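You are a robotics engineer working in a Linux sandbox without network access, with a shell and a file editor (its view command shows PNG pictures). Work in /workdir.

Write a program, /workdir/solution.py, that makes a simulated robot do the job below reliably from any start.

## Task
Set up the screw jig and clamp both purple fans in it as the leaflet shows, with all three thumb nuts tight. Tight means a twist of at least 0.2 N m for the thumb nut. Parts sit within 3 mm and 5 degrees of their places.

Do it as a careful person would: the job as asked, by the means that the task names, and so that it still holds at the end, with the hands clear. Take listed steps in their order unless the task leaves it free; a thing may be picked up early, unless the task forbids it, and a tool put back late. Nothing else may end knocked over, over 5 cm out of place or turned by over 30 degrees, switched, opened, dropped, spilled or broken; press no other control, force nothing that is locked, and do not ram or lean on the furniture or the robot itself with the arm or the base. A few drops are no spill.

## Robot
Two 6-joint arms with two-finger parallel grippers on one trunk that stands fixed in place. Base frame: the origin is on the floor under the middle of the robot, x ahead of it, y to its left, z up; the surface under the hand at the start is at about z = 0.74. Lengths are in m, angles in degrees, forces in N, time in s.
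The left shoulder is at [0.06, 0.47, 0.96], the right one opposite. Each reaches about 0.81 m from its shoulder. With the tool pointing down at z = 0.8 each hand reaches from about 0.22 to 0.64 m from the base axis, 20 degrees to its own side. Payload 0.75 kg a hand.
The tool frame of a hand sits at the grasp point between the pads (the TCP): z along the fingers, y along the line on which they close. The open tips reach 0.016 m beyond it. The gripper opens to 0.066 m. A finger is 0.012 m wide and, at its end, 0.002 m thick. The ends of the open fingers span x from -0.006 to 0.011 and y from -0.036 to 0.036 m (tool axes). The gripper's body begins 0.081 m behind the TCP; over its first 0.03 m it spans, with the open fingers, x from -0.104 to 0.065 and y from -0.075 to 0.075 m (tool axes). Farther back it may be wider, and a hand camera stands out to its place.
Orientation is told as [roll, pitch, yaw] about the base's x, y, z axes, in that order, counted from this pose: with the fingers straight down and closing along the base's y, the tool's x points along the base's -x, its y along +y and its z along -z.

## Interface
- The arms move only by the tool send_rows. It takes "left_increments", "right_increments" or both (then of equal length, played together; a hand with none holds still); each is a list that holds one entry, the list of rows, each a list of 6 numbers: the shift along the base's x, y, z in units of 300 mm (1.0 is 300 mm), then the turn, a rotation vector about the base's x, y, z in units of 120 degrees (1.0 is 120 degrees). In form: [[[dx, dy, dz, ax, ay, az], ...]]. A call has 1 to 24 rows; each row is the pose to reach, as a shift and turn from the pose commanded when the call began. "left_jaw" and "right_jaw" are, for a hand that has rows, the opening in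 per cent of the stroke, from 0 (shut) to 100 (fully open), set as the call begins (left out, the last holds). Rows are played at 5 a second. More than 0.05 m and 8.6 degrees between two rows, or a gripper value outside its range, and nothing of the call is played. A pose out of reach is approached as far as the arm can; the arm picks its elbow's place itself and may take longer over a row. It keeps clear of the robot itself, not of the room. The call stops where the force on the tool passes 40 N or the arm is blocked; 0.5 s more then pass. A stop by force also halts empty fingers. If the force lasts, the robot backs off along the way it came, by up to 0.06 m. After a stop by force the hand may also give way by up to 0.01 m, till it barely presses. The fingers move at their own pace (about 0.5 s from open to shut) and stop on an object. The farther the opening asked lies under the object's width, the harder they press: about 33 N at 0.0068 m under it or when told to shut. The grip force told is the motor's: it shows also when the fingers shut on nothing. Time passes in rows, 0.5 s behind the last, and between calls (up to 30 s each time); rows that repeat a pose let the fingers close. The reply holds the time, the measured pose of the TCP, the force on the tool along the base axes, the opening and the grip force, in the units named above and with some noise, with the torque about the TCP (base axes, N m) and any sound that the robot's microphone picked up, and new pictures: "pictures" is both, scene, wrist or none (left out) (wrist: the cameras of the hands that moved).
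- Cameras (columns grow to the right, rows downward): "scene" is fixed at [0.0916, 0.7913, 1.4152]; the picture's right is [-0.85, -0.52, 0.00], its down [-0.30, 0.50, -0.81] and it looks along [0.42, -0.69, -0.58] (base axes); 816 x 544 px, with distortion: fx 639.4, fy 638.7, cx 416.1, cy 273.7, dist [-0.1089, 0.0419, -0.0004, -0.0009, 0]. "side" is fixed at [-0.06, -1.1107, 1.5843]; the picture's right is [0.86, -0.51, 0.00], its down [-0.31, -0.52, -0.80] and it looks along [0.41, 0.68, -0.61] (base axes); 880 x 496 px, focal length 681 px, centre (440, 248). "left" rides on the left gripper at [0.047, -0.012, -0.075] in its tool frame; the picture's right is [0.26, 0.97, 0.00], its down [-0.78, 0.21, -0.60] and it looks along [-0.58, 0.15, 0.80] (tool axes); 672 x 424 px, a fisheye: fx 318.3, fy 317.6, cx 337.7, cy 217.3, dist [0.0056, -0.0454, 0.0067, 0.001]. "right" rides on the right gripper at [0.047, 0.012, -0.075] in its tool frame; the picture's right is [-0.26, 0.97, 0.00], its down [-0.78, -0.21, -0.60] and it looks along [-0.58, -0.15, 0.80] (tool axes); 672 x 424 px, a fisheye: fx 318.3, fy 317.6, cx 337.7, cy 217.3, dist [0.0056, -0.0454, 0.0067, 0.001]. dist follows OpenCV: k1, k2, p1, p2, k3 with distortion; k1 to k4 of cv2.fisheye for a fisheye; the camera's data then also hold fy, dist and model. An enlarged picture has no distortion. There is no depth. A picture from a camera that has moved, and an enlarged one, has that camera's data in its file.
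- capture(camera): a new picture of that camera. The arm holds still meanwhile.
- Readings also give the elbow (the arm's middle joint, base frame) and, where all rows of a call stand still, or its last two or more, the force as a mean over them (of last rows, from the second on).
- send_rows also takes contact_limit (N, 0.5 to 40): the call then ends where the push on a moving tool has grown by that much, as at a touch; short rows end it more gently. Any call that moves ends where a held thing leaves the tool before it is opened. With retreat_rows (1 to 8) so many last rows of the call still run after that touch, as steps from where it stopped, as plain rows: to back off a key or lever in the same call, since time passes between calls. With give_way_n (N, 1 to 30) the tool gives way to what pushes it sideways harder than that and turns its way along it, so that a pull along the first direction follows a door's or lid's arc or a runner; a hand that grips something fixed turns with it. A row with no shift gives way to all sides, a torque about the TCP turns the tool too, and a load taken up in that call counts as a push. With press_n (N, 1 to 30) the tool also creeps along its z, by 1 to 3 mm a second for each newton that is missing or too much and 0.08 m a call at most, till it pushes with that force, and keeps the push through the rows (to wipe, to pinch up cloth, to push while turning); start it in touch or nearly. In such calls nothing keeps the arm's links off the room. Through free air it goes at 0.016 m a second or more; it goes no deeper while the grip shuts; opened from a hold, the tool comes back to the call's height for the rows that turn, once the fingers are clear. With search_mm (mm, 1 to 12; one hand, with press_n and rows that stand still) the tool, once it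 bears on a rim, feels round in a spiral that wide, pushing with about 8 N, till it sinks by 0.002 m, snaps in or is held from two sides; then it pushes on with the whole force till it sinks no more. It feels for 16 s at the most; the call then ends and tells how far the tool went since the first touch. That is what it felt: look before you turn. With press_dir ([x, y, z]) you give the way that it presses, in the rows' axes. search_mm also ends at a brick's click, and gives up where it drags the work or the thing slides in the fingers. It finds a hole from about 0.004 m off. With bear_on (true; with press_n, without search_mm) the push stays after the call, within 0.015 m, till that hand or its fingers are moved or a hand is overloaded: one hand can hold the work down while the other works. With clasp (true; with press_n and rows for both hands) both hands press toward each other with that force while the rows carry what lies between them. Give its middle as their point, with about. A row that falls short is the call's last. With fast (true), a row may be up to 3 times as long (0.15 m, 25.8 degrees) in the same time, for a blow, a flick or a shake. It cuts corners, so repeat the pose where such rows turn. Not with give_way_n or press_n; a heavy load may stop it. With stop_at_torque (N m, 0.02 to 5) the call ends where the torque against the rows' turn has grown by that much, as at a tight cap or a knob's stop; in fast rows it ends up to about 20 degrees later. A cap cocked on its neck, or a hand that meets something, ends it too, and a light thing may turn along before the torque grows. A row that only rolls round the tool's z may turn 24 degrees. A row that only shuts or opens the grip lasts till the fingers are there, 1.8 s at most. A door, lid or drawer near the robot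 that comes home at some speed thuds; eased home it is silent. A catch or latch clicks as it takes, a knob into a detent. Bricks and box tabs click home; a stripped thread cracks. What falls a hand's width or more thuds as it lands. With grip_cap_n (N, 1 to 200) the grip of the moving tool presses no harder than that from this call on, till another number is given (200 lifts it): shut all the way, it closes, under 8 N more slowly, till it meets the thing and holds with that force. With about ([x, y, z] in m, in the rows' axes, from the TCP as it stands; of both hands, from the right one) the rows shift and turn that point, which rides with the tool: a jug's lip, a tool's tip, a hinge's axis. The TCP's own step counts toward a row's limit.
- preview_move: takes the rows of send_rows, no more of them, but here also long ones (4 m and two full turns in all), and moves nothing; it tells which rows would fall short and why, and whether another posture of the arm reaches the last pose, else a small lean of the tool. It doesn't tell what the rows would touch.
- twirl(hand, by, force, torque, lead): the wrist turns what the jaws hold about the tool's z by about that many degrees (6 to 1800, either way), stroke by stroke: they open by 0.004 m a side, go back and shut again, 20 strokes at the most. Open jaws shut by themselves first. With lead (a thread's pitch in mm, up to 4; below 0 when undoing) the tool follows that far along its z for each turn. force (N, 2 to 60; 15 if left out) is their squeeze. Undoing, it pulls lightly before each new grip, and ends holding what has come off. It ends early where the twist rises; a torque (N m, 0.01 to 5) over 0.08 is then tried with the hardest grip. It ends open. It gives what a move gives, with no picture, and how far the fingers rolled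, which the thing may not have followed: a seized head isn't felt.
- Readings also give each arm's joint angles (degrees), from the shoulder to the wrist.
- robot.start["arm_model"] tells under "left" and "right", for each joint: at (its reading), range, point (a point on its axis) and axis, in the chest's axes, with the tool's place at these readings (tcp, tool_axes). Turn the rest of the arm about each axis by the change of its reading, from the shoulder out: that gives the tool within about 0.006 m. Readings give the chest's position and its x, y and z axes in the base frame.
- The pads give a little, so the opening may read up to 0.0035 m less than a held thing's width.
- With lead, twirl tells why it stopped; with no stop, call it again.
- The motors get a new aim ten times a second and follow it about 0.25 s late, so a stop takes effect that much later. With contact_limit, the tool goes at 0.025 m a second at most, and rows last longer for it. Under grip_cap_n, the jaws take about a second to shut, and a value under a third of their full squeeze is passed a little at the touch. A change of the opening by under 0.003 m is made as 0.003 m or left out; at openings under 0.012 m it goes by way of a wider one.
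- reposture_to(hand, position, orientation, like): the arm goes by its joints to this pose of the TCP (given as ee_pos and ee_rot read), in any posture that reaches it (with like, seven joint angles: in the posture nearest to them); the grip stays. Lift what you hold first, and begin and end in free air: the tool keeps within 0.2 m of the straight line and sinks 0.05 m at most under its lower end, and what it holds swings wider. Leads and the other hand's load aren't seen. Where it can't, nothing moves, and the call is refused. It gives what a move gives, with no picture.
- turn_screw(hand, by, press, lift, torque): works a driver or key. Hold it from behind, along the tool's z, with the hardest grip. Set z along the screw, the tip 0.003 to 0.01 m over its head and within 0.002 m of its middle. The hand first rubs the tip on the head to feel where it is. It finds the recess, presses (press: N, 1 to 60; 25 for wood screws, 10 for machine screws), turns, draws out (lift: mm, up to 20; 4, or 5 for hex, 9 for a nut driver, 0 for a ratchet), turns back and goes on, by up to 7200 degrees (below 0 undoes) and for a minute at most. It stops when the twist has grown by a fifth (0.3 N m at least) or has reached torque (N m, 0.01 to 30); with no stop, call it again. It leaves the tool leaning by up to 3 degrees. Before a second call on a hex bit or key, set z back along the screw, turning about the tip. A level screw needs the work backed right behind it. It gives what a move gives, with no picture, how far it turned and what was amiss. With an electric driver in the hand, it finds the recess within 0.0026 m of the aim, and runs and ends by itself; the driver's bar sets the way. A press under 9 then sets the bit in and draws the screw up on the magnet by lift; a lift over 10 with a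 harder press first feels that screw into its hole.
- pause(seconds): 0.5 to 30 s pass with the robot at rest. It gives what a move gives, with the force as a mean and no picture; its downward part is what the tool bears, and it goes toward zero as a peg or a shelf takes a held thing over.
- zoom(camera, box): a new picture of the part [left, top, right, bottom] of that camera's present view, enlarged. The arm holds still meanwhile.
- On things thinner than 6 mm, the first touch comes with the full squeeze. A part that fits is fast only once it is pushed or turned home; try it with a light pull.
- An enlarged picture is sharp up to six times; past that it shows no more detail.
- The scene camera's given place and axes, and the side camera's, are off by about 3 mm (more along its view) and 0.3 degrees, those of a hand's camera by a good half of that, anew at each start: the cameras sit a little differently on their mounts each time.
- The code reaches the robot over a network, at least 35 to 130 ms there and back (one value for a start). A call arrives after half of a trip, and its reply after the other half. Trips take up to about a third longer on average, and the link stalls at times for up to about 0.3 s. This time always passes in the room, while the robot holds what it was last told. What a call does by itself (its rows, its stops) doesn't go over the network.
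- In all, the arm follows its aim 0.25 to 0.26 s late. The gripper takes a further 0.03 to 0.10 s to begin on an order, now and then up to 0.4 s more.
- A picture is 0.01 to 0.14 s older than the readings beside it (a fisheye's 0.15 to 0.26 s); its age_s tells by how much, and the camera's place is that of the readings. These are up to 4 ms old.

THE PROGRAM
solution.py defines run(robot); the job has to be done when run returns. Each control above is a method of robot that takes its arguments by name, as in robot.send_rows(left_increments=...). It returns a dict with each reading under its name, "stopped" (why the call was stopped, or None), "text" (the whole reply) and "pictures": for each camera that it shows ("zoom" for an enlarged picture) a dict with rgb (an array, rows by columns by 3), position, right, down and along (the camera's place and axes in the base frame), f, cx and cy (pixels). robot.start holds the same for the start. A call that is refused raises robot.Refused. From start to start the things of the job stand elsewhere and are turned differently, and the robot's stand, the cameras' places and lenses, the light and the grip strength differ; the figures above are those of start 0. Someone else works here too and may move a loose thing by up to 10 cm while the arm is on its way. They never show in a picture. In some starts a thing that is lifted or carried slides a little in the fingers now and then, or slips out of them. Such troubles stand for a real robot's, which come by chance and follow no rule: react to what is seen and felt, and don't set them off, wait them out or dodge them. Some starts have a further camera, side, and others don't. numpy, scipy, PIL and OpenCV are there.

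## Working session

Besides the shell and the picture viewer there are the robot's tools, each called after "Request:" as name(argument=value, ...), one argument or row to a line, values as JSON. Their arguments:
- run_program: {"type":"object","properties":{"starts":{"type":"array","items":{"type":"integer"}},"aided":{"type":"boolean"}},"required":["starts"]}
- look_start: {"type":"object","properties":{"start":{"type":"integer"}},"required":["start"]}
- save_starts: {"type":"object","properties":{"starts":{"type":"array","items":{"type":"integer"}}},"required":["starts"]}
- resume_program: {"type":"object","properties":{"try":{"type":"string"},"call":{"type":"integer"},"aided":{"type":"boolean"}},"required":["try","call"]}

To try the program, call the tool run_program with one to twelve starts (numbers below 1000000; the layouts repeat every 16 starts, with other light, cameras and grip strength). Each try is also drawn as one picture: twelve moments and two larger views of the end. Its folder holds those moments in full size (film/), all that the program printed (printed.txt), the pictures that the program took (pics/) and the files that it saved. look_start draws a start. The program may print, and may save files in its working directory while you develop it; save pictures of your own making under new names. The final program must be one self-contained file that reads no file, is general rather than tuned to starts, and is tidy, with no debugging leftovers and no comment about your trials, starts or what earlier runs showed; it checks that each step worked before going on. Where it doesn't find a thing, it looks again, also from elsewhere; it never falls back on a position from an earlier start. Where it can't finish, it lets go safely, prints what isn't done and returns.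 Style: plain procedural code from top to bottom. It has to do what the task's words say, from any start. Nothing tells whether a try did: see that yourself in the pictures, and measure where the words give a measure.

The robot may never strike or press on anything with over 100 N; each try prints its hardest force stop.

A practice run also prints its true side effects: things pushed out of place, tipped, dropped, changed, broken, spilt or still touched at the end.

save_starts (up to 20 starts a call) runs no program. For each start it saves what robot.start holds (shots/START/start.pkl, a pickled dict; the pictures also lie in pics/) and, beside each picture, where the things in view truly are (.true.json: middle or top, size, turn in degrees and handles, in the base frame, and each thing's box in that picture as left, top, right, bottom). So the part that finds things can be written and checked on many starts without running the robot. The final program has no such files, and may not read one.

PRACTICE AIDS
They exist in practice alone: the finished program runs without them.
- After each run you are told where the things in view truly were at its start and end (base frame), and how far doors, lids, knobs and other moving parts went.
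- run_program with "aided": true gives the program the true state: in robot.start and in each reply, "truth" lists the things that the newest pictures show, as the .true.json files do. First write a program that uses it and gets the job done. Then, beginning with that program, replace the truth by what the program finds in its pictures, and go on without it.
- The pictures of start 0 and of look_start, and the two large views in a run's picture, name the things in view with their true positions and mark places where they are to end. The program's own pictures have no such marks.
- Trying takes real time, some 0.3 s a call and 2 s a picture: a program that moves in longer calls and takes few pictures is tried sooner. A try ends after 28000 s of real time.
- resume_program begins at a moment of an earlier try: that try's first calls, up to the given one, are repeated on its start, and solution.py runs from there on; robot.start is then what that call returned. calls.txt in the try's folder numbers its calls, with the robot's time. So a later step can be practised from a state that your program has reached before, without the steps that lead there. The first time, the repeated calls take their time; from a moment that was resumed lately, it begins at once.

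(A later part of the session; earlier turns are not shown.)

```bash
cd /workdir && cat src/60_scene.py
```

```text
# ---------------------------------------------------------------- what stands where
# WORLD holds the plate's pose, the leaflet, the loose things and the parts that are in place.
# A loose thing has a rest: its pose over a level frame on the ground below its middle.

TABLE, PLATE_TOP, LOST_PLATE = 740, 758, 8
WORKPLACE, CELL = np.array([(120, -720), (850, 720)]), 5
UPRIGHT, LYING, FLIPPED = np.eye(4), turn('y', 90), turn('y', 180)
ROUND = ('pin', 'sleeve', 'bush', 'nut')
COUNTS = {'pin': 4, 'saddle': 2, 'tail stop': 1, 'fan': 2, 'sleeve': 2, 'bridge': 1, 'bush': 4, 'clamp bar': 1, 'nut': 3, 'rack': 1}


def resting(kind, axes):
    points = apply(axes, SHAPES[kind]['cloud'])
    return shift(*-(points.min(0) + points.max(0))[:2] / 2, -points[:, 2].min()) @ axes


# For each part, the ways in which it can rest. Each is a quarter turn from the one before.
RESTS = {kind: [resting(kind, axes) for axes in ways] for kind, ways in {
    'pin': [UPRIGHT, LYING], 'sleeve': [UPRIGHT, LYING], 'bush': [UPRIGHT, LYING, FLIPPED], 'nut': [UPRIGHT, LYING, FLIPPED],
    'saddle': [UPRIGHT, turn('x', 90), FLIPPED], 'tail stop': [UPRIGHT], 'fan': [turn('y', -3.7)], 'bridge': [UPRIGHT],
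    'clamp bar': [UPRIGHT], 'rack': [UPRIGHT]}.items()}


def level(pose, height):
    return shift(*pose[:2, 3], height) @ turn('z', bearing(pose[:3, 0]))


def loose_thing(kind, rest, ground):
    return {'kind': kind, 'pose': ground @ rest, 'rest': rest, 'height': ground[2, 3]}


def ground_of(thing):
    return level(thing['pose'] @ invert(thing['rest']), thing['height'])


def plate():
    return thing_at('plate', WORLD['plate'])


def seated():
    return moved(WORLD['seated'], WORLD['plate'])


def everything(*but):
    return [thing for thing in [plate(), *seated(), *WORLD['fixed'], *WORLD['loose']] if all(thing is not other for other in but)]


def all_but(pose):
    return [thing for thing in everything() if norm(thing['pose'] - pose) > 0.01]


def held_things(hand, tool):
    return moved([ARMS[hand]['held']], tool) if ARMS[hand]['held'] else []


def known(kind):
    things = WORLD['loose'] + WORLD['seated'] + [arm['held'] for arm in ARMS.values() if arm['held']]
    return [thing for thing in things if thing['kind'] == kind]


def covered_by(view, things, swell):
    """The pixels that the things cover."""
    size = view['rgb'].shape[1::-1]
    pixels = np.stack(np.meshgrid(*(np.arange(1.5, n, 4) for n in size)), -1)
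    eye = view['pose'][:3, 3]
    hits = np.isfinite(first_hit(eye, eye + sight_lines(view, pixels.reshape(-1, 2)), things, swell))
    hits = hits.reshape(pixels.shape[:2]) | ~in_picture(view, pixels)
    return cv2.resize(hits.astype(np.float32), size) > 0.2


def scan(views, grid, height, inside, outside):
    """Of a grid of x, y and yaw, the level frame whose inside points look whitest and whose outside ones least so."""
    x, y, yaw = (values.reshape(-1, 1) for values in np.meshgrid(*grid))
    local = np.vstack([inside, outside])
    flat = (local[:, 0] + 1j * local[:, 1]) * np.exp(1j * np.radians(yaw)) + x + 1j * y
    points = np.stack([flat.real, flat.imag, 0 * x + local[:, 2] + height], -1)
    scores = 0
    for view in views:
        votes = (tint(view, 'white') - 0.5) * ~covered_by(view, view['hand'], 1)
        scores = scores + lookup(votes, project(view, points))
    weights = np.r_[np.full(len(inside), 1 / len(inside)), np.full(len(outside), -1 / len(outside))]
    best = np.argmax(scores @ weights)
    return shift(x[best, 0], y[best, 0], height) @ turn('z', yaw[best, 0])


def by_plate_in_view(views, pose):
    return sorted(views, key=lambda view: -len(outline(view, [thing_at('plate', pose)], [], 6)))


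def spot_plate(views):
    """Finds the plate anywhere on the table: the view that shows it best, its pose there and the fit."""
    inside = box(np.linspace(-125, 125, 5), np.linspace(-105, 105, 4), (0,))
    outside = np.vstack([box((-170, 170), (-100, -35, 35, 100), (-18,)), box((-120, -40, 40, 120), (-150, 150), (-18,))])
    seed = scan(views, (np.arange(300, 700, 20), np.arange(-300, 301, 20), np.arange(0, 180, 10)), PLATE_TOP, inside, outside)
    for view in by_plate_in_view(views, seed)[:3] * 2:
        for yaw in (0, 180, 90, 270):
            guess = thing_at('plate', seed @ turn('z', yaw))
            doubt = doubt_about(guess, view['tool'], (5, 5, 5, 2.5, 2.5, 2.5)) + doubt_about(guess, seed, (12, 12, 1, 0, 0, 4))
            result = fit(view, [guess], moved(WORLD['seated'], guess['pose']), doubt)
            if result['share'] > 0.78 and result['count'] > 200:
                return view, result['motion'] @ guess['pose'], result
    return None


def learn_from_plate(view, seen, result):
    back = WORLD['plate'] @ invert(seen)
    covariance = 9 * result['covariance'] + np.diag([0.05, 0.05, 0.05, 0.01, 0.01, 0.01]) ** 2
    learn_errors(view['owner'], view['joints'], back @ view['tool'], apply(back, result['centre']), covariance)


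def lock_on_plate(view, least=100):
    """Follows the plate's drift and corrects the arm's errors. Tells whether the plate was where the view should show it."""
    view, hand = placed(view), view['owner']
    others = WORLD['loose'] + held_things(hand, view['tool'])
    if len(outline(view, [plate()], seated() + others)) < 1.2 * least:
        return True
    own = tool_doubt(hand, view['joints'], middle(plate()))
    own = own + doubt_about(plate(), view['tool'], (0.25, 0.25, 0.25, 0.05, 0.05, 0.05))
    for drift, jig in ((WORLD['drift'], []), (WORLD['drift'] + 10, seated())):
        slide = doubt_about(plate(), WORLD['plate'], np.array([1, 1, 0, 0, 0, 0.4]) * drift)
        result = best_fit(view, [plate()] + jig, others if jig else seated() + others, 4 * own + slide)
        say('  lock', hand, result['share'], result['count'], result['surprise'], drift, to_twist(result['motion'], middle(plate())))
        twist = to_twist(result['motion'], middle(plate()))
        if result['share'] > (0.48 if jig and norm(twist) < 3.5 else 0.65):
            seen = result['motion'] @ WORLD['plate']
            twist = slide @ np.linalg.solve(slide + own + 9 * result['covariance'], twist)
            WORLD.update(plate=level(from_twist(twist, middle(plate())) @ WORLD['plate'], PLATE_TOP), drift=0.3 * WORLD['drift'])
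            learn_from_plate(view, seen, result)
            return True
    return False


def spot_leaflet(views):
    """The leaflet's lower part shows white against the table. Its frame lies under the middle of its foot."""
    def on_card(across, up):
        return box((0,), across, up) @ np.array([[0, 0, 0], [0, 1, 0], [0.468, 0, 0.884]])
    inside = np.vstack([on_card(np.linspace(-195, 195, 8), (12, 60)), on_card((-198, 198), (110, 160))])
    outside = np.vstack([box((-18,), np.linspace(-190, 190, 10), (0,)), on_card((-228, 228), (10, 50, 90, 130))])
    x, y = WORLD['plate'][:2, 3]
    pose = scan(views, (x + np.arange(130, 400, 15), y + np.arange(-240, 241, 20), np.arange(-45, 46, 5)), TABLE, inside, outside)
    fine = np.linspace(-1, 1, 9)
    pose = scan(views, (pose[0, 3] + 16 * fine, pose[1, 3] + 24 * fine, bearing(pose[:3, 0]) + 6 * fine), TABLE, inside, outside)
    return thing_at('leaflet', pose)


def odd_edges(view):
    """The patches of edges on the bare plate that nothing known explains: a grey part shows there by nothing else."""
    grey = cv2.GaussianBlur(np.sqrt(view['rgb'].mean(2).astype(np.float32) + 12) * 20, (0, 0), 0.8)
    edges = (np.hypot(cv2.Sobel(grey, cv2.CV_32F, 1, 0), cv2.Sobel(grey, cv2.CV_32F, 0, 1)) > 26).astype(np.uint8)
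    for pixel in project(view, outline(view, [plate()], seated(), 2)[:, :3]).round().astype(int).tolist():
        cv2.circle(edges, pixel, 3, 0, -1)
    edges[~covered_by(view, [plate()], -1) | covered_by(view, seated() + WORLD['loose'], 2)] = 0
    return ndimage.binary_fill_holes(cv2.morphologyEx(edges, cv2.MORPH_CLOSE, np.ones((9, 9))))


def patches(view, missing):
    """The patches of a part's colour in the workplace: distance, the parts that it may be, and pixels."""
    hidden = covered_by(view, WORLD['fixed'], 8) | covered_by(view, view['hand'] + held_things(view['owner'], view['tool']), 1)
    jig = covered_by(view, [plate()] + seated(), 3)
    ground = (tint(view, 'table') > 0.5) | jig | covered_by(view, WORLD['loose'], 1)
    found = []
    for colour in {SHAPES[kind]['colour'] for kind in RESTS}:
        kinds = [kind for kind in RESTS if SHAPES[kind]['colour'] == colour]
        sought = [kind for kind in kinds if kind in missing]
        mask = tint(view, colour) > 0.5
        alike = [thing for thing in seated() + WORLD['loose'] if SHAPES[thing['kind']]['colour'] == colour]
        masks = [(kinds, mask & ~(jig & (colour in ('white', 'black'))) & ~covered_by(view, alike, 1.5))]
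        if sought and colour in ('white', 'black'):
            masks.append((sought, odd_edges(view) if colour == 'white' else mask & jig & ~covered_by(view, alike, 1.5)))
        for kinds, mask in masks:
            mask = cv2.morphologyEx((mask & ~hidden).astype(np.uint8), cv2.MORPH_CLOSE, np.ones((3, 3)))
            _, labels, stats, centres = cv2.connectedComponentsWithStats(cv2.morphologyEx(mask, cv2.MORPH_OPEN, np.ones((2, 2))))
            for label in np.flatnonzero(stats[1:, cv2.CC_STAT_AREA] > 30) + 1:
                place = on_level(view, centres[label], TABLE + 10)
                distance = norm(place - view['pose'][:3, 3])
                if (place[:2] < WORKPLACE[0]).any() or (place[:2] > WORKPLACE[1]).any() or distance > 560:
                    continue
                patch = (labels == label).astype(np.uint8)
                ring = (cv2.dilate(patch, np.ones((11, 11))) > cv2.dilate(patch, np.ones((5, 5)))) & ~hidden
                if ring.any() and ground[ring].mean() > 0.5:
                    cut = (cv2.dilate(patch, np.ones((5, 5))).astype(bool) & hidden).any()
                    found.append((distance + 300 * cut, kinds, np.argwhere(patch)[:, ::-1].astype(float)))
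    return found


def ground_height(place):
    return PLATE_TOP if (np.abs(apply(invert(WORLD['plate']), place)[:2]) < (145, 125)).all() else TABLE


def on_end(thing):
    return thing['kind'] in ROUND and abs(thing['pose'][2, 2]) > 0.9


def refit(view, thing, sigmas, others, more_doubt=0):
    """Fits a loose thing: the thing where the view shows it, the fit, how well it matches and how much of it is in view."""
    spin = np.r_[0, 0, 0, thing['pose'][:3, 2]] * (thing['kind'] in ROUND)
    no_spin = np.eye(6) - np.outer(spin, spin)
    doubt = no_spin @ doubt_about(thing, ground_of(thing), sigmas) @ no_spin
    result = best_fit(view, [thing], others, doubt + more_doubt, 0.75, 3 if thing.get('leaning') else 2)
    pose = result['motion'] @ thing['pose']
    match, shown = overlap(view, thing_at(thing['kind'], pose), others)
    ground = level(pose @ invert(thing['rest']), thing['height'])
    rest = invert(ground) @ pose if thing.get('leaning') else thing['rest']
    return dict(result, thing=dict(thing, pose=ground @ rest, rest=rest), score=match + 0.7 * result['share'] * (match > 0.55), shown=shown)


def guesses(view, kind, pixels, heights):
    """The rests and rough places in which a part would make about this patch."""
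    area, cloud = cv2.contourArea(cv2.convexHull(pixels.astype(np.float32))), SHAPES[kind]['cloud']
    for (number, rest), height in itertools.product(enumerate(RESTS[kind]), heights):
        size = np.ptp(apply(rest, cloud), axis=0)
        flat = on_level(view, pixels, height + 0.6 * size[2])[:, :2]
        axis = np.linalg.eigh(np.cov(flat.T))[1]
        centre = axis @ ((flat @ axis).min(0) + (flat @ axis).max(0)) / 2
        squat = number == 1 and kind in ('bush', 'nut')
        for yaw in range(0, 360, 60 if squat else 180 if kind == 'fan' or (number, kind) == (1, 'saddle') else 360):
            guess = loose_thing(kind, rest, shift(*centre, height) @ turn('z', bearing(axis[:, 1]) + yaw))
            outer = cv2.convexHull(project(view, apply(guess['pose'], cloud)).astype(np.float32))
            if 0.4 < area / cv2.contourArea(outer) < 1.7:
                yield guess, (2 + size[0] / 25, 2 + size[1] / 25, 1.5, 0.3, 0.3, 18 if squat else 6), 0.06 * (number > 0)


def identify(view, kinds, pixels, missing, others):
    """The part that best explains a patch of colour, if any does. A part that has gone missing may lie on or against others."""
    eye, centre = view['pose'][:3, 3], pixels.mean(0)
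    heights, tried = [ground_height(on_level(view, centre, PLATE_TOP + 8))], []
    line = sight_lines(view, centre[None])
    behind = eye[2] + line[0, 2] * first_hit(eye, eye + line, others)[0]
    for kind in kinds:
        for guess, sigmas, cost in guesses(view, kind, pixels, heights + [behind] * int(kind in missing and behind > heights[0] + 4)):
            seen = refit(view, guess, sigmas, others)
            if seen['shown'] > (0.5 if kind in missing else 0.7):
                tried.append((seen['score'] - cost, seen['thing']))
            if seen['score'] > 1.55 and not cost:
                break
    for _, thing in sorted(tried, key=lambda pair: -pair[0])[:3]:
        propped = thing['kind'] in missing and clearance(moved([thing], shift(0, 0, 9)), others, 8) < 8
        if propped and max(pair[0] for pair in tried) < 1.45:
            seen = refit(view, dict(thing, pose=shift(0, 0, 5) @ thing['pose'], leaning=True), (6, 6, 6, 10, 10, 10), others)
            tried.append((seen['score'] - 0.12, seen['thing']))
    score, thing = max(tried, key=lambda pair: pair[0], default=(0, None))
    if thing and score > 1: say('  identify', thing['kind'], score, middle(thing), thing['pose'][2, :3], thing.get('leaning'))
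    grey_on_plate = thing and SHAPES[thing['kind']]['colour'] == 'white' and thing['height'] > TABLE
    return thing if score > (1.42 if grey_on_plate else 1.15) else None


def notice(views, missing=()):
    """Adds the things that the views show and that are not known yet, the nearest first."""
    found = [(rank, view, kinds, pixels) for view in views for rank, kinds, pixels in patches(view, missing)]
    for _, view, kinds, pixels in sorted(found, key=lambda patch: patch[0]):
        eye, colour = view['pose'][:3, 3], SHAPES[kinds[0]]['colour']
        hues = ('yellow', 'brass', 'orange') if colour in ('yellow', 'brass', 'orange') else (colour,)
        alike = [thing for thing in seated() + WORLD['loose'] if SHAPES[thing['kind']]['colour'] in hues
                 or (thing['kind'] in ('fan', 'rack') and colour in ('white', 'black'))]
        explained = np.isfinite(first_hit(eye, eye + sight_lines(view, pixels[::1 + len(pixels) // 60]), alike, 5)).mean() > 0.6
        wanted = [kind for kind in kinds if kind in missing and len(known(kind)) < COUNTS[kind]]
        if explained and not (wanted and len(pixels) > 120):
            continue
        thing = identify(view, wanted if explained else kinds, pixels, wanted, everything())
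        apart = thing and all(norm(middle(thing) - middle(other)) > 9 for other in WORLD['loose'] + seated())
        if apart and clearance([thing], WORLD['loose'] + seated(), 1) > (-5 if wanted else -2):
            WORLD['loose'].append(thing)
            say('  noticed', thing['kind'], middle(thing), thing['pose'][2, :3])


def map_table(views):
    """A grid over the workplace that tells where the table is."""
    x, y = np.meshgrid(*(np.arange(low, high, CELL) for low, high in WORKPLACE.T))
    points, bare = np.stack([x, y, 0 * x + TABLE], -1), np.zeros(x.shape, bool)
    for view in views:
        pixels = project(view, points)
        bare |= (lookup(tint(view, 'table'), pixels) > 0.5) & in_picture(view, pixels)
    labels = ndimage.label(ndimage.binary_opening(bare, iterations=2))[0]
    cells = np.argwhere(labels == 1 + np.bincount(labels.ravel())[1:].argmax())[:, ::-1].astype(np.int32)
    top = cv2.fillConvexPoly(np.zeros(x.shape, np.uint8), cv2.convexHull(cells), 1) > 0
    near = np.zeros(x.shape, bool)
    for thing in WORLD['loose']:
        shape = SHAPES[thing['kind']]
        local = apply(invert(thing['pose']), points)
        near |= ((local > shape['low'] - 30) & (local < shape['high'] + 30)).all(-1)
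    return top & (bare | near)
```

```bash
cd /workdir && cat src/70_plan.py src/75_travel.py
```

```text
# ---------------------------------------------------------------- choosing hands and grips
# A grip is the tool's pose in the part's frame. The tool may lean about the line on which the
# fingers close, which adds to the arm's reach.

# For each part: its width between the fingers, and its holds. A hold tells where along the part
# it lies, how far over the part's foot the fingertips stay, and what it costs.
WIDTHS = {'pin': 12, 'saddle': 22, 'tail stop': 16, 'fan': 36, 'sleeve': 20, 'bridge': 30, 'bush': 15, 'clamp bar': 42, 'nut': 27.5}
HOLDS = {'pin': [(0, 21, 0), (0, 28, 1.5)], 'saddle': [(-24, 4, 0), (24, 4, 0)],
         'tail stop': [(0, 4, 0), (-22, 4, 1), (22, 4, 1)], 'fan': [(-64, 11, 0), (-80, 11, 0.5)],
         'sleeve': [(0, 13, 0)], 'bridge': [(0, 1.5, 0), (-25, 1.5, 1.5), (25, 1.5, 1.5)], 'bush': [(0, 12, 0)],
         'clamp bar': [(0, 1, 0), (-20, 1, 0.8), (20, 1, 0.8), (-40, 1, 3), (-56, 1, 7), (-68, 1, 12)], 'nut': [(0, 5.5, 0)]}
# Holds in which a part can be turned over by a quarter: height, yaw, the tool's mean lean, and the width between the fingers.
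TURNING = {'pin': [(26, 0, 45, 12)], 'sleeve': [(18, 0, 45, 20)], 'bush': [(16, 0, 45, 15), (11.5, 0, 135, 15)],
           'nut': [(10.5, 0, 45, 27.5), (7.5, 0, 135, 27.5)], 'saddle': [(9.5, 90, 45, 60), (8, 90, 135, 60)]}
# For each step of the leaflet: the part, the height over its seat at which it enters, and its seats on the plate.
STEPS = [('pin', 12, [shift(x, 92.3, -12) for x in (-99.3, -24.7, 24.7, 99.3)]),
         ('saddle', 12, [shift(x, -61.5, 0) for x in (-62, 62)]),
         ('tail stop', 12, [shift(0, -96.5, 0)]),
         ('fan', 26, [shift(x, 55, 0) @ turn('z', 90) for x in (-62, 62)]),
         ('sleeve', 57, [shift(x, -61.5, 0) for x in (-118, 118)]),
         ('bridge', 24.5, [shift(0, -61.5, 32.5)]),
         ('bush', 9.5, [shift(x, -61.5, 33) for x in (-72.5, -51.5, 51.5, 72.5)]),
         ('clamp bar', 22.5, [shift(0, 55, 42.2)]),
         ('nut', 7, [shift(-118, -61.5, 50), shift(118, -61.5, 50), shift(0, 55, 57.7)])]
FULL_REACH, HOVER, LET_GO, OPEN_BY = 602, 10, 30, 10


def pointing(place, yaw=0, lean=0):
    return shift(*place) @ turn('z', yaw) @ turn('y', -lean) @ DOWN


def grip_at(x, tips, yaw, lean):
    """The grip whose fingertips stay this far over the part's foot."""
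    grip = pointing((x, 0, 0), yaw, lean) @ shift(-3.4, 0, -8)
    return shift(0, 0, tips - apply(grip, [(-1.5, 0, 15.5), (8.35, 0, 15.5)])[:, 2].min()) @ grip


def grips_of(kind):
    """Each grip has its hand, the tool's pose, its cost, and the width that it spans."""
    grips = []
    leans = (-40, -20, 0, 10, 20, 30, 40, 45, 50, 55, 60)
    for (x, tips, cost), yaw, lean in itertools.product(HOLDS[kind], (0, 180) if kind == 'fan' else (0,), leans):
        grips.append((grip_at(x, tips, yaw, lean), cost + (lean / 30) ** 2 + 1.5 * (lean < 0), WIDTHS[kind]))
    for (height, yaw, lean, width), sign, more in itertools.product(TURNING.get(kind, ()), (-1, 1), (-10, 0, 10)):
        grips.append((pointing((0, 0, height), yaw, sign * (lean + more)) @ shift(-3.4, 0, -13), 8 + width / 5 * (yaw > 0), width))
    if kind == 'fan':
        for tilt, yaw, lean in itertools.product((-22, 22), (0, 180), (20, 30, 40)):
            grip = shift(-70, 0, 19.5) @ turn('x', tilt) @ pointing((0, 0, 0), yaw, lean) @ shift(-3.4, 0, -9)
            grips.append((grip, 7 + (lean / 30) ** 2, 39.4))
    return [{'hand': hand, 'pose': pose, 'cost': cost, 'width': width} for hand in HANDS for pose, cost, width in grips
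            if clearance([thing_at(hand + ' palm', pose)], [thing_at(kind, np.eye(4))]) > 6.5]


GRIPS = {kind: grips_of(kind) for kind in HOLDS}


def like_poses(kind, pose, step=12):
    """The poses in which the part looks the same."""
    yaws = (0,) if kind == 'fan' else range(0, 360, step) if on_end(thing_at(kind, pose)) else (0, 180)
    poses = [pose @ turn('z', yaw) for yaw in yaws]
    if kind in ('pin', 'sleeve') and abs(pose[2, 2]) < 0.9:
        poses += [other @ shift(0, 0, SHAPES[kind]['high'][2]) @ turn('y', 180) for other in poses]
    return poses


def strain(hand, tool):
    """How awkward the pose is for the arm; infinite if it is beyond it."""
    joints, reach = rough_joints(hand, tool)
    if reach > FULL_REACH or (joints < LIMITS[0]).any() or (joints > LIMITS[1]).any() or joints[4] < 12:
        return np.inf
    ends = np.maximum([(reach - 540) / 30, (reach - 590) / 6, (joints[1] - 64.5) / 2, (22 - joints[4]) / 8], 0)
    return ends @ ends + (joints[3] / 90) ** 2 + (joints[5] / 180) ** 4


def backed_off(tool, share=1.0):
    """The pose from which the hand comes down on a part."""
    return shift(0, 0, share * 20) @ tool @ shift(0, 0, -share * 35)


def opening(width):
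    return min(width + OPEN_BY, STROKE)


def room_for(hand, tool, gap, things):
    """How far the hand stays from these things; the fingertips may come closer to the table and the plate."""
    shapes = hand_things(hand, tool, gap)
    lows = [apply(shape['pose'], SHAPES[shape['kind']]['cloud'])[:, 2].min() - TABLE for shape in shapes]
    return min(lows[2] - 3, 4 * lows[0] + 4, 4 * lows[1] + 4, clearance(shapes, things, 8))


def crowding(place, grip, stance, taking):
    """The cost of working in this stance, for lack of room or of reach on the way in and out."""
    hand, tool, others = grip['hand'], stance['pose'] @ grip['pose'], place['others']
    above = shift(0, 0, place['entry'] + HOVER) @ tool
    empty = [tool] + [backed_off(tool, share) if taking else shift(0, 0, share * LET_GO) @ tool for share in (0.5, 1)]
    cost, room = max(strain(hand, above) - strain(hand, tool), 0) + 0.1 * strain(hand, empty[2]), 8
    if stance['askew']:
        room = min(clearance([thing_at(place['kind'], stance['pose'])], others, 8),
                   room_for(hand, tool, STROKE, [thing_at(place['kind'], place['pose'])]) - 1)
    for pose, gap in [(pose, stance['gap']) for pose in empty] + [(above, grip['width'])]:
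        if cost < np.inf and room > place['least room']:
            room = min(room, room_for(hand, pose, gap, others))
    return cost + (max(6 - room, 0) / 2.5) ** 2 if room > place['least room'] else np.inf


def station(kind, pose, entry, others, grips, thorough=False):
    """A place where a part is taken or put, with the stances in which each grip reaches it, the easiest first.

    A thorough station also lets a long part be taken askew: it swings into line as the fingers close.
    """
    options, likes = {}, like_poses(kind, pose, 4 if thorough else 12)
    swings = (0, -15, 15, -25, 25, -35, 35) if thorough and not entry and kind not in ROUND else (0,)
    for number, grip in enumerate(grips):
        stances = []
        for like, swing in itertools.product(likes if norm((pose - shoulder_of(grip['hand']))[:2, 3]) < 850 else [], swings):
            if (like @ grip['pose'])[2, 2] < -0.45:
                like = from_twist(np.eye(6)[5] * swing, apply(like @ grip['pose'], (3.4, 0, 8))) @ like if swing else like
                cost = strain(grip['hand'], like @ grip['pose']) + (10 + abs(swing) / 5 if swing else 0)
                stances.append({'cost': cost, 'pose': like, 'askew': swing != 0, 'gap': STROKE if swing else opening(grip['width'])})
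        stances = sorted((stance for stance in stances if stance['cost'] < np.inf), key=lambda stance: stance['cost'])
        if stances:
            options[number] = stances
    return {'kind': kind, 'pose': pose, 'entry': entry, 'others': others, 'grips': grips, 'options': options, 'checked': {},
            'least room': 0 if thorough else 1}


def best_stance(place, number, taking):
    """The cheapest stance in which a grip takes the part from a station, or puts it there."""
    if (number, taking) not in place['checked']:
        best = {'cost': np.inf}
        for stance in place['options'].get(number, ()):
            if stance['cost'] < best['cost'] and (taking or not stance['askew']):
                cost = stance['cost'] + crowding(place, place['grips'][number], stance, taking)
                best = dict(stance, cost=cost) if cost < best['cost'] else best
        place['checked'][number, taking] = best
    return place['checked'][number, taking]


def plan_carry(source, goal, limit):
    """The cheapest way to carry a part from one station to another, if it costs less than the limit."""
    grips, plan = source['grips'], None
    bounds = {number: grips[number]['cost'] + 0.5 * stances[0]['cost'] + goal['options'][number][0]['cost']
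              for number, stances in source['options'].items() if number in goal['options']}
    for number in sorted(bounds, key=bounds.get):
        if bounds[number] >= limit:
            break
        put = best_stance(goal, number, False)
        take = best_stance(source, number, True) if put['cost'] < np.inf else put
        if grips[number]['cost'] + 0.5 * take['cost'] + put['cost'] < limit:
            limit = grips[number]['cost'] + 0.5 * take['cost'] + put['cost']
            plan = {'cost': limit, 'grip': grips[number], 'number': number, 'take': take, 'put': put['pose']}
    return plan


def best_grips(place, count, taking):
    """The cheapest grips at a station, each with the cost of its stance added."""
    grips, best = place['grips'], []
    for number in sorted(place['options'], key=lambda number: grips[number]['cost'] + place['options'][number][0]['cost']):
        cost = grips[number]['cost'] + best_stance(place, number, taking)['cost']
        if cost < np.inf:
            best.append(dict(grips[number], cost=cost))
        if len(best) == count:
            break
    return best


def is_free(spot, others):
    """Whether a part can be set down there: on the bare table or the plate, and clear of the other things."""
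    shape = SHAPES[spot['kind']]
    half = (shape['high'] - shape['middle']) * (0.8, 0.5, 0) + 15
    foot = apply(spot['pose'], shape['middle'] + box(np.linspace(-1, 1, 7), (-1, 0, 1), (0,)) * half)
    if spot['height'] == TABLE:
        ground = lookup(WORLD['table'], (foot[:, :2] - WORKPLACE[0]) / CELL).all()
    else:
        ground = (np.abs(apply(invert(WORLD['plate']), foot)[:, :2]) < (145, 86)).all()
    return ground and clearance([spot], others[1:], 12) >= 12 and clearance(moved([spot], shift(0, 0, 9)), others[:1], 8) >= 8


def stopovers(kind, rest, others, near, *grip_sets):
    """Free spots for a part near a place, first those that suit one grip of each set."""
    yaws = (0,) if on_end(thing_at(kind, rest)) else range(0, 360, 15)
    x, y, yaw = (values.ravel() for values in np.meshgrid(range(210, 640, 10), range(-440, 441, 20), yaws))
    costs = 0.003 * np.hypot(x - near[0], y - near[1])
    for grips in grip_sets:
        options = [np.full(len(x), np.inf)]
        for grip, like in itertools.product(grips, like_poses(kind, rest)):
            tool, shoulder = like @ grip['pose'], shoulder_of(grip['hand'])[:3, 3]
            wrist = apply(tool, (0, 0, -200))
            flat = complex(*wrist[:2]) * np.exp(1j * np.radians(yaw)) + x + 1j * y - complex(*shoulder[:2])
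            reach = np.hypot(np.abs(flat), wrist[2] + TABLE - shoulder[2])
            askew = wrap(yaw + bearing(tool[:3, 1]) - 90 - np.angle(flat, deg=True))
            if tool[2, 2] < -0.45:
                options.append(grip['cost'] + (np.maximum(np.abs(reach - 430) - 100, 0) / 30) ** 2 + (askew / 90) ** 2)
        costs = costs + np.min(options, 0)
    found = []
    on_plate = (np.abs(apply(invert(WORLD['plate']), np.c_[x, y, 0 * x])[:, :2]) < (145, 125)).all(1)
    costs[on_plate & (len(yaws) > 1)] = np.inf
    for i in np.argsort(costs)[:min(8000, np.isfinite(costs).sum())]:
        spot = loose_thing(kind, rest, shift(x[i], y[i], ground_height((x[i], y[i], TABLE))) @ turn('z', yaw[i]))
        if all(norm(difference(spot['pose'], other)) > 35 for other in found) and is_free(spot, others):
            found.append(spot['pose'])
            yield spot


def source_of(thing, thorough):
    """The station at which a loose thing is taken. Grips that have failed on it cost more."""
    failed = thing.get('failed', ())
    grips = [dict(grip, cost=grip['cost'] + 5 * failed.count(number) + 3 * len(failed))
             for number, grip in enumerate(GRIPS[thing['kind']])]
    return station(thing['kind'], thing['pose'], thing.get('entry', 0), everything(thing), grips, thorough)


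def plan_filling(things, entry, seats, thorough):
    """The next move towards filling the first of these seats: straight there, or by way of one stopover."""
    kind, sources = things[0]['kind'], [source_of(thing, thorough) for thing in things]
    put = WORLD['plate'] @ seats[0]
    goal = station(kind, put, entry, everything(*things[:len(things) == 1]), GRIPS[kind], thorough)
    best, limit = None, np.inf
    for thing, source in zip(things, sources):
        plan = plan_carry(source, goal, limit)
        if plan:
            best, limit = dict(plan, thing=thing, seat=seats[0], entry=entry), plan['cost']
    pairs = [pair for pair in zip(things, sources) if limit > 7 and best_grips(pair[1], 1, True)]
    for thing, source in sorted(pairs, key=lambda pair: norm((pair[0]['pose'] - put)[:3, 3]))[:2]:
        spare = [dict(loose_thing(kind, UPRIGHT, WORLD['plate'] @ seat), entry=entry) for seat in seats[1:]]
        spare = [spot for spot in spare if kind != 'nut' and 'entry' not in thing and clearance([spot], WORLD['loose'], 3) >= 3]
        free = stopovers(kind, RESTS[kind][0], everything(thing), put[:3, 3], best_grips(source, 6, True), best_grips(goal, 6, False))
        for count, spot in enumerate(itertools.chain(spare, free)):
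            if count > (6 if best else 25):
                break
            between = station(kind, spot['pose'], spot.get('entry', 0), everything(thing), GRIPS[kind])
            extra = 3 + 4 * thing.get('moves', 0) + 1.5 * ('entry' in spot)
            second = plan_carry(between, goal, limit - extra)
            first = second and plan_carry(source, between, limit - extra - second['cost'])
            if first:
                limit = first['cost'] + second['cost'] + extra
                best = dict(first, thing=thing, spot=spot, entry=spot.get('entry', 0), cost=limit)
    return best


def plan_easing(thing):
    """A move that brings a thing nearer the middle of the table, and upright or a quarter turn nearer to that."""
    kind, source = thing['kind'], source_of(thing, True)
    for rest in RESTS[kind][:2]:
        spots = stopovers(kind, rest, everything(thing), (380, 0.3 * thing['pose'][1, 3]), best_grips(source, 8, True))
        for spot in itertools.islice(spots, 25):
            plan = plan_carry(source, station(kind, spot['pose'], 0, everything(thing), GRIPS[kind]), np.inf)
            if plan and (angle_between(spot['pose'][2, :3], thing['pose'][2, :3]) > 20 or norm(middle(spot) - middle(thing)) > 40):
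                return dict(plan, thing=thing, spot=spot, entry=0)
    return None


def plan_move(kind, entry, seats):
    """The next move towards filling these seats. A part on the plate comes first, and so does the farthest seat."""
    things = [thing for thing in WORLD['loose'] if thing['kind'] == kind]
    side = sum(thing['pose'][1, 3] - WORLD['plate'][1, 3] for thing in things if 'moves' not in thing)
    home = shoulder_of('left' if side > 0 else 'right')
    seats = sorted(seats, key=lambda seat: -norm((WORLD['plate'] @ seat - home)[:2, 3]))
    on_plate = [[thing] for thing in things if thing['height'] != TABLE or thing.get('leaning')]
    for group in on_plate + [things] * (len(things) > len(on_plate)):
        for first in range(len(seats)):
            plans = [plan_filling(group, entry, seats[first:], False)]
            if not plans[0] or plans[0]['cost'] > 30:
                plans.append(plan_filling(group, entry, seats[first:], True))
            if any(plans):
                return min(filter(None, plans), key=lambda plan: plan['cost'])
        plan = next(filter(None, map(plan_easing, sorted(group, key=lambda thing: thing.get('moves', 0)))), None)
        if plan:
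            return plan
    return None

# ---------------------------------------------------------------- finding a way

def moving_things(hand, joints):
    tool = true_frames(hand, joints)[6]
    return hand_things(hand, tool, ARMS[hand]['gap']) + held_things(hand, tool)


def lowest(things):
    return min(apply(thing['pose'], SHAPES[thing['kind']]['cloud'])[:, 2].min() for thing in things)


def raised(hand, joints, height, elbow):
    """The posture with the elbow bent this far at least, and the shoulder lifted till hand and load are over this height."""
    joints = joints.copy()
    bend = max(elbow - joints[2], 0)
    joints[1:3] += (-0.6 * bend, bend)
    while lowest(moving_things(hand, joints)) < height and joints[1] > LIMITS[0, 1]:
        joints[1] -= 1
    return joints


def least_room(hand, path):
    """How far the hand and its load stay clear of the margin, which narrows towards both ends of the path."""
    arm, things, least = ARMS[hand], everything(), 0
    ends = [true_frames(hand, joints)[6][:3, 3] for joints in (arm['joints'], path[-1])]
    for first, last in zip([arm['joints'], *path], path):
        for joints in joint_steps(hand, first, last, 14):
            shapes = moving_things(hand, joints)
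            margin = min(22, 0.25 * min(norm(shapes[2]['pose'][:3, 3] - end) for end in ends))
            least = min(least, lowest(shapes) - TABLE - margin, clearance(shapes, things, margin) - margin)
    return least


def way_to(hand, goal):
    """The lowest of several ways to a pose that is clear of everything, or else the roomiest."""
    start, end, ways = ARMS[hand]['joints'], joints_for(hand, goal), []
    for height, elbow in ((805, -90), (830, -90), (860, -90), (860, 0), (890, 25), (890, 50), (940, 65)):
        path = [raised(hand, start, height, -90), raised(hand, start, height, elbow),
                raised(hand, end, height, elbow), raised(hand, end, height, -90), end]
        path = [joints for joints, before in zip(path, [start, *path]) if norm(joints - before) > 0.01] or [end]
        ways.append((least_room(hand, path), -len(ways), path))
        if ways[-1][0] >= 0:
            break
    say('  way', hand, [round(float(way[0]), 1) for way in ways])
    return max(ways, key=lambda way: way[:2])[2]


def rise(hand, height):
    return follow(hand, line_to(hand, shift(0, 0, height) @ tool_of(hand)), 10)


def lift_clear(hand):
    """Lifts the hand straight up while it is close to anything."""
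    for _ in range(3):
        shapes = moving_things(hand, ARMS[hand]['joints'])
        if clearance(shapes, everything(), 4) < 4 or lowest(shapes) < TABLE + 10:
            rise(hand, 22)


def travel(hand, goal):
    """Goes to a pose, after the other arm has made room."""
    for other in HANDS:
        if other != hand:
            park(other)
    ARMS[hand]['parked'] = False
    lift_clear(hand)
    return follow(hand, way_to(hand, goal), 32)


def parking_place(hand):
    return pointing((250, 480 * SIDE[hand], 1020), 0, -15)


def park(hand):
    for _ in range(3):
        if not ARMS[hand]['parked']:
            lift_clear(hand)
            ARMS[hand]['parked'] = follow(hand, way_to(hand, parking_place(hand)))


def vantages(hand, point, distance):
    """Poses from which the hand's camera looks at a point, the easiest first."""
    poses, mount = [], ARMS[hand]['mount']
    for yaw, lean, extra in itertools.product(range(-150, 181, 30), (-30, -15, 0, 15, 30), (0, 60, 120)):
        tool = pointing(point, yaw, lean)
        tool = shift(*point - apply(tool @ mount, (0, -0.12 * distance, distance + extra))) @ tool
        poses.append((strain(hand, tool) + ((lean + 10) / 30) ** 2 + extra / 30, tool))
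    for cost, tool in sorted(poses, key=lambda pair: pair[0]):
        if cost < np.inf and tool[2, 3] > TABLE + 60 and clearance(hand_things(hand, tool, STROKE), everything(), 25) >= 25:
            yield tool
```

```bash
cd /workdir && cat src/80_survey.py src/82_tracking.py src/85_handling.py
```

```text
# ---------------------------------------------------------------- the survey

SURVEY = [(320, 500, 0), (450, 500, 15), (450, 310, 15), (450, 120, 10), (320, 120, 0), (320, 310, 0)]


def views_from(hand, stands):
    views = []
    for x, y, lean in stands:
        follow(hand, [joints_for(hand, pointing((x, y * SIDE[hand], 1020), 0, lean))])
        views.append(look(hand))
    return views


def calibrate(hand):
    """Looks at the plate from three sides."""
    done = []
    for tool in vantages(hand, WORLD['plate'][:3, 3], 250):
        if all(norm(difference(tool, other)[3:]) > 50 for other in done) and travel(hand, tool):
            done.append(tool)
            view = look(hand)
            lock_on_plate(view)
            yield view
        if len(done) == 3:
            return


def survey():
    """Finds the plate, the leaflet, the loose things and the table. Tells whether the plate was found."""
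    home = {hand: [joints_for(hand, parking_place(hand))] for hand in HANDS}
    views = []
    follow('right', home['right'])
    for hand in HANDS:
        own = views_from(hand, SURVEY[::-1])
        found = spot_plate(own)
        if not found:
            own += views_from(hand, [(400, 200, -10), (380, 20, 0), (450, 40, 25), (380, 300, 25)])
            found = spot_plate(own)
        if not found:
            return False
        ARMS[hand]['parked'] = follow(hand, home[hand])
        if hand == HANDS[0]:
            WORLD['plate'] = level(found[1], PLATE_TOP)
        learn_from_plate(*found)
        for view in by_plate_in_view([placed(view) for view in own], WORLD['plate']):
            if view['joints'] is not found[0]['joints']:
                lock_on_plate(view)
        views += own
    WORLD['fixed'] = [spot_leaflet([placed(view) for view in views])]
    for hand in HANDS[::-1]:
        views += calibrate(hand)
    views = [placed(view) for view in views]
    WORLD['fixed'] = [spot_leaflet(views)]
    notice(views)
    WORLD['table'] = map_table(views)
    return True

# ---------------------------------------------------------------- keeping track of things

def is_loose(thing):
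    return any(other is thing for other in WORLD['loose'])


def forget(thing):
    WORLD['loose'] = [other for other in WORLD['loose'] if other is not thing]


def lose(kind, place):
    WORLD['lost'].append((kind, np.r_[place[:2], ground_height(place)]))


def refresh(view):
    """Follows the things that have shifted a little, forgets those that are gone, and adds the new ones."""
    view = placed(view)
    for thing in list(WORLD['loose']):
        if norm(middle(thing) - view['pose'][:3, 3]) < 340 and 'entry' not in thing:
            others = everything(thing) + held_things(view['owner'], view['tool'])
            match, shown = overlap(view, thing, others)
            if shown > 0.5 and match < 0.6:
                seen = refit(view, thing, (4, 4, 1.5, 0.3, 0.3, 4), others)
                say('  refit', thing['kind'], middle(thing), middle(seen['thing']), seen['score'], seen['shown'])
                if seen['score'] > 0.85:
                    thing.update(seen['thing'])
                elif seen['shown'] > 0.5:
                    forget(thing)
                    lose(thing['kind'], middle(thing))
    notice([view], [kind for kind in COUNTS if len(known(kind)) < COUNTS[kind]])


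def look_at(point, side=0):
    """Looks at a point from over the table, from one of several sides. Returns the view, if there is one."""
    sides = []
    for hand in sorted(HANDS, key=lambda hand: -SIDE[hand] * point[1]):
        for tool in vantages(hand, point, 260) if len(sides) <= side and not ARMS[hand]['held'] else ():
            if all(norm(difference(tool, other)[3:]) > 50 for _, other in sides):
                sides.append((hand, tool))
            if len(sides) > side:
                break
    if not sides or not travel(*sides[-1]):
        return None
    set_gap(sides[-1][0], STROKE)
    view = look(sides[-1][0])
    found = not lock_on_plate(view, 250) and spot_plate([view])
    if found:
        WORLD.update(plate=level(found[1], PLATE_TOP), drift=2)
        lock_on_plate(view)
    return placed(view)


def seek(kind, count, everywhere=True):
    """Looks about till this many parts of a kind are known: where one was lost, then all over the table."""
    lost = [place for other, place in WORLD['lost'][::-1] if other == kind][:2]
    side = np.sign(sum(thing['pose'][1, 3] for thing in known(kind) if is_loose(thing)) or 1)
    grid = [np.array([x, y * sign, TABLE]) for sign in (side, -side) for y in (300, 500, 120) for x in (380, 620)]
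    looks = [(place, side) for side in range(3) for place in lost]
    if everywhere:
        looks += [(place, side) for side in range(2) for place in grid + [WORLD['plate'][:3, 3]]]
    for place, side in looks:
        if len(known(kind)) >= count:
            break
        say('  seeking', kind, place, side)
        view = look_at(place, side)
        if view:
            refresh(view)
    return len(known(kind)) >= count

# ---------------------------------------------------------------- picking

def locate(hand, thing):
    """The motion that brings a loose thing to where the hand's camera sees it; None if it is gone or lies another way."""
    view, others, shape = look(hand), everything(thing), SHAPES[thing['kind']]
    sigmas = (4, 4, 4, 4, 4, 4) if thing.get('leaning') else (2.5 + shape['radius'] / 20, 3, 0.5, 0.2, 0.2, 3)
    seen = refit(view, thing, sigmas, others, 2 * tool_doubt(hand, view['joints'], middle(thing)))
    say('  locate', seen['share'], seen['count'], seen['score'], seen['shown'], to_twist(seen['motion'], middle(thing)))
    there = seen['share'] > 0.45 and seen['score'] > 1
    if there:
        thing.update(seen['thing'])
    if there and seen['score'] < 1.45 and 'entry' not in thing:
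        other = identify(view, [thing['kind']], project(view, apply(thing['pose'], shape['cloud'])), [thing['kind']], others)
        if other and angle_between(other['pose'][2, :3], thing['pose'][2, :3]) > 7 and thing.get('doubted', 0) < 2:
            thing.update(other, leaning=other.get('leaning'), doubted=thing.get('doubted', 0) + 1)
            say('NOTE lies otherwise', thing['pose'][2, :3])
            return None
    if not there:
        forget(thing)
        lose(thing['kind'], middle(thing))
    refresh(view)
    return seen['motion'] if is_loose(thing) else None


def settle(hand, goal, allowed, pace=12):
    """Goes straight to a pose, and again while it misses by more than allowed."""
    for _ in range(4):
        if not follow(hand, line_to(hand, goal), pace):
            return False
        miss = difference(goal, tool_of(hand))
        say('  settle', miss)
        if norm(miss[:3]) < allowed:
            break
    return norm(miss[:3]) < 2.5 * allowed


def let_go(hand):
    """Takes the strain off the arm, opens the fingers and lifts them clear."""
    arm = ARMS[hand]
    follow(hand, [arm['joints']], learn=0)
    set_gap(hand, opening(arm['held']['width']))
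    arm['held'] = None
    rise(hand, LET_GO)


def holds(hand):
    return -4.5 < ARMS[hand]['gap'] - ARMS[hand]['held']['width'] < 3.5


def measure_held(hand, view):
    """Fits the part in the fingers. Tells whether the view shows it."""
    view, held = placed(view), ARMS[hand]['held']
    part, results = held_things(hand, view['tool'])[0], []
    for scale in (1, 3, 7):
        doubt = doubt_about(part, view['tool'], np.array([1, 0.3, 1, 1.5, 0.5, 1]) * 0.3)
        columns = frame_rates([view['tool']], middle(part)) * np.array([2, 0.3, 2, 1, 2.5, 0.7]) * scale
        if all(result['share'] < (0.8 if scale == 3 else 0.6) for result in results):
            results.append(best_fit(view, [part], everything(), doubt + columns @ columns.T, 0.8, 2))
    result = max(results, key=lambda result: result['share'] * result['count'])
    pose = invert(view['tool']) @ result['motion'] @ part['pose']
    if held['kind'] in ROUND:
        pose = pose @ turn('z', bearing(pose[1, :3]) - 90)
    say('  held', result['share'], result['count'], difference(pose, held['pose']))
    if result['share'] > 0.45:
        held['pose'] = pose
    return result['share'] > 0.45


def pick(plan, lift):
    """Tells whether the part is in the hand and off the ground."""
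    thing, grip, take = plan['thing'], plan['grip'], plan['take']
    hand, tool = grip['hand'], take['pose'] @ grip['pose']
    if not travel(hand, backed_off(tool)):
        return False
    set_gap(hand, STROKE if room_for(hand, tool_of(hand), STROKE, everything()) > 4 else take['gap'])
    motion = locate(hand, thing)
    if motion is None or norm(difference(motion @ tool, tool)[:3]) > 25:
        return False
    tool = motion @ tool
    thing['failed'] = thing.get('failed', ()) + (plan['number'],)
    if min(room_for(hand, backed_off(tool, share), take['gap'], everything(thing)) for share in (0, 0.5)) < -2.5:
        return False
    set_gap(hand, take['gap'])
    if not (settle(hand, backed_off(tool, 0.45), 3 if take['gap'] - grip['width'] > 8 else 1.5) and settle(hand, tool, 2.2, 8)):
        rise(hand, LET_GO)
        return False
    set_gap(hand, 0)
    ARMS[hand]['held'] = dict(thing_at(thing['kind'], invert(grip['pose'])), width=grip['width'], moves=thing.get('moves', 0))
    say('  gripped', ARMS[hand]['gap'], difference(tool, tool_of(hand)))
    if not holds(hand):
        ARMS[hand]['held']['width'] = max(grip['width'], ARMS[hand]['gap'])
        let_go(hand)
        refresh(look(hand))
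        return False
    forget(thing)
    return rise(hand, lift) and holds(hand) and measure_held(hand, look(hand))


# ---------------------------------------------------------------- placing

def held_pose(hand):
    return tool_of(hand) @ ARMS[hand]['held']['pose']


def held_grip(hand):
    return {'hand': hand, 'pose': invert(ARMS[hand]['held']['pose']), 'cost': 0, 'width': ARMS[hand]['held']['width']}


def part_miss(hand, put):
    """How the held part's foot would have to move to sit at put."""
    return difference(put, held_pose(hand))


def lower_to(hand, put, height, pace, learn=1):
    return follow(hand, line_to(hand, shift(0, 0, height) @ put @ held_grip(hand)['pose']), pace, learn)


def wiggle(hand, put, radius, depth):
    """Bears down a little harder, draws towards the seat and circles, so that a chamfer can lead the part in."""
    arm = ARMS[hand]
    miss = part_miss(hand, put) * SIDEWAYS * 0.7
    swing = 0 if arm['held']['kind'] in ROUND else 0.4 * np.degrees(radius / SHAPES[arm['held']['kind']]['radius'])
    centre = apply(arm['aim'] @ invert(tool_of(hand)), put[:3, 3])
    aims = []
    for row in range(1, 18):
        size, angle = min(1, row / 3, (17 - row) / 3), row * np.pi / 4
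        circling = size * np.array([radius * np.cos(angle), radius * np.sin(angle), 0, 0, 0, swing * np.sin(0.6 * angle)])
        aims.append(from_twist(circling + miss + (0, 0, -depth, 0, 0, 0), centre) @ arm['aim'])
    arm['trim'] = arm['trim'] + miss
    return play(hand, aims)


def slide_home(hand, put, entry):
    """Lowers the part from its entry to its seat, and wiggles wherever it sticks."""
    arm, height, stuck = ARMS[hand], entry + 1, 0
    trim = arm['trim']
    while stuck < (5 if entry else 1):
        before = height
        if stuck:
            moving = wiggle(hand, put, 1 + stuck, 3 * (stuck < 3))
        else:
            moving = lower_to(hand, put, max(height - 7, -4), 3.6, SIDEWAYS)
        height = -part_miss(hand, put)[2]
        say('  slide', stuck, part_miss(hand, put), arm['force'])
        WORLD['drift'] += 0.15 * (entry > 0) + 3 * (not moving)
        if height < 1.3 or not moving:
            break
        stuck = 0 if height < before - 3 else stuck + 1
    arm['trim'] = trim
    follow(hand, [arm['joints']], learn=0)


def off_seat(pose, put, kind):
    """How far the corners of a part lie from their places, at the most."""
    shape = SHAPES[kind]
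    corners = box(*np.c_[shape['low'], shape['high']]) * ((0, 0, 1) if kind in ROUND else (1, 1, 1))
    return np.abs(apply(pose, corners) - apply(put, corners)).max()


def best_put(hand, put, entry):
    """Of the like poses at a place, the one that best suits the part as it lies in the fingers, or None."""
    place = station(ARMS[hand]['held']['kind'], put, entry, everything(), [held_grip(hand)], True)
    return best_stance(dict(place, **{'least room': -1.5}), 0, False).get('pose')


def hover(hand, put, entry):
    """Brings the held part over its place, as low as leaves room to spare."""
    tools = [shift(0, 0, entry + HOVER + more) @ put @ held_grip(hand)['pose'] for more in range(0, 37, 6)]
    tool = next((tool for tool in tools if room_for(hand, tool, ARMS[hand]['gap'], everything()) >= 7), tools[-1])
    return follow(hand, line_to(hand, tool), 8) if norm(difference(tool, tool_of(hand))) < 25 else travel(hand, tool)


def close_in(hand, put, entry):
    """Lowers the held part, in corrected steps, to just over its entry."""
    for height in [*np.arange(-part_miss(hand, put)[2] - 9, entry + 9, -9), entry + 4, entry + 3, entry + 2.5]:
        if not lower_to(hand, put, height, 5):
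            return False
        say('  near', part_miss(hand, put))
        if height < entry + 5 and off_seat(shift(0, 0, part_miss(hand, put)[2]) @ held_pose(hand), put, ARMS[hand]['held']['kind']) < 1.3:
            break
    return True


def place(hand, put, entry):
    """Brings the held part to a seat (entry above 0) or a free spot and lets it go there. Tells whether it did."""
    kind = ARMS[hand]['held']['kind']
    for attempt in range(5):
        put = best_put(hand, put, entry)
        if put is None or not hover(hand, put, entry):
            return False
        view, before, expected = look(hand), WORLD['plate'], put @ held_grip(hand)['pose']
        locked = lock_on_plate(view)
        WORLD['drift'] += LOST_PLATE * (not locked)
        measured = holds(hand) and measure_held(hand, view)
        if not entry:
            refresh(view)
        put = WORLD['plate'] @ invert(before) @ put if entry else put
        if not (locked and measured if entry else ARMS[hand]['gap'] > 5) or clearance([thing_at(kind, put)], WORLD['loose'], 2) < 2:
            return False
        if norm(difference(put @ held_grip(hand)['pose'], expected)) > 10:
            continue
        if not close_in(hand, put, entry):
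            return False
        slide_home(hand, put, entry)
        if ARMS[hand]['gap'] < 5:
            return False
        measure_held(hand, look(hand))
        height, off = -part_miss(hand, put)[2], off_seat(held_pose(hand), put, kind)
        say('  home', height < 3 and off < 4, part_miss(hand, put), off)
        if height < 3 and off < 4 or not entry and (attempt or height < 4):
            let_go(hand)
            return True
        rise(hand, entry + HOVER + 8 - height)
    return False


def sits_in_seat(view, part):
    view, part = placed(view), moved([part], WORLD['plate'])[0]
    kind, put = part['kind'], part['pose']
    doubt = doubt_about(part, put, (1.5, 1.5, 1.5, 1, 1, 1)) * (kind not in ROUND) + doubt_about(part, put, (1, 1, 1, 0.5, 0.5, 0))
    result = best_fit(view, [part], all_but(put), doubt)
    off, (match, _) = off_seat(result['motion'] @ put, put, kind), overlap(view, part, all_but(put))
    say('  check', kind, result['share'], result['count'], off, match)
    return result['share'] > 0.45 and result['count'] > 15 and off < 3 and match > 0.5


def note_seat(hand, kind, seat):
    """Takes note of a part that was let go in its seat, if a picture from here or from another side shows it there."""
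    WORLD['seated'].append(dict(thing_at(kind, seat), seat=seat))
    view, count = look(hand), len(known(kind))
    lock_on_plate(view)
    for side in range(3):
        view = look_at(apply(WORLD['plate'], seat[:3, 3]), side - 1) if side else view
        if view and sits_in_seat(view, WORLD['seated'][-1]):
            return
    WORLD['seated'].pop()
    lose(kind, apply(WORLD['plate'], seat[:3, 3]))
    seek(kind, count, False)


def note_spot(hand, spot, moves):
    """Takes note of a part that was set down on its way, where the picture shows it."""
    WORLD['loose'].append(dict(spot, moves=moves))
    count = len(known(spot['kind']))
    locate(hand, WORLD['loose'][-1])
    seek(spot['kind'], count, False)


def set_down(hand):
    """Frees the hand of a part that cannot go on: it is put on the table, as level as the grip allows."""
    held, grip = ARMS[hand]['held'], held_grip(hand)
    kind = held['kind']
    hanging = resting(kind, make_pose((DOWN @ held['pose'])[:3, :3], np.zeros(3)))
    spots = (spot for rest in RESTS[kind] + [hanging]
             for spot in itertools.islice(stopovers(kind, rest, everything(), tool_of(hand)[:3, 3], [grip]), 12)
             if best_put(hand, spot['pose'], 0) is not None)
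    for spot in itertools.islice(spots, 4):
        if ARMS[hand]['gap'] > 5 and place(hand, spot['pose'], 0):
            note_spot(hand, spot, held['moves'] + 1)
            return
    lose(kind, held_pose(hand)[:3, 3])
    let_go(hand)


def recover(hand):
    """After a move that failed: sets down what the hand still holds, and looks for what it has lost."""
    held = ARMS[hand]['held']
    if held:
        count = len(known(held['kind']))
        set_gap(hand, 0)
        say('FAILED while holding', ARMS[hand]['gap'])
        WORLD['drift'] += 1
        if ARMS[hand]['gap'] > 5:
            measure_held(hand, look(hand))
            set_down(hand)
        else:
            lose(held['kind'], held_pose(hand)[:3, 3])
            ARMS[hand]['held'] = None
        seek(held['kind'], count, False)
```

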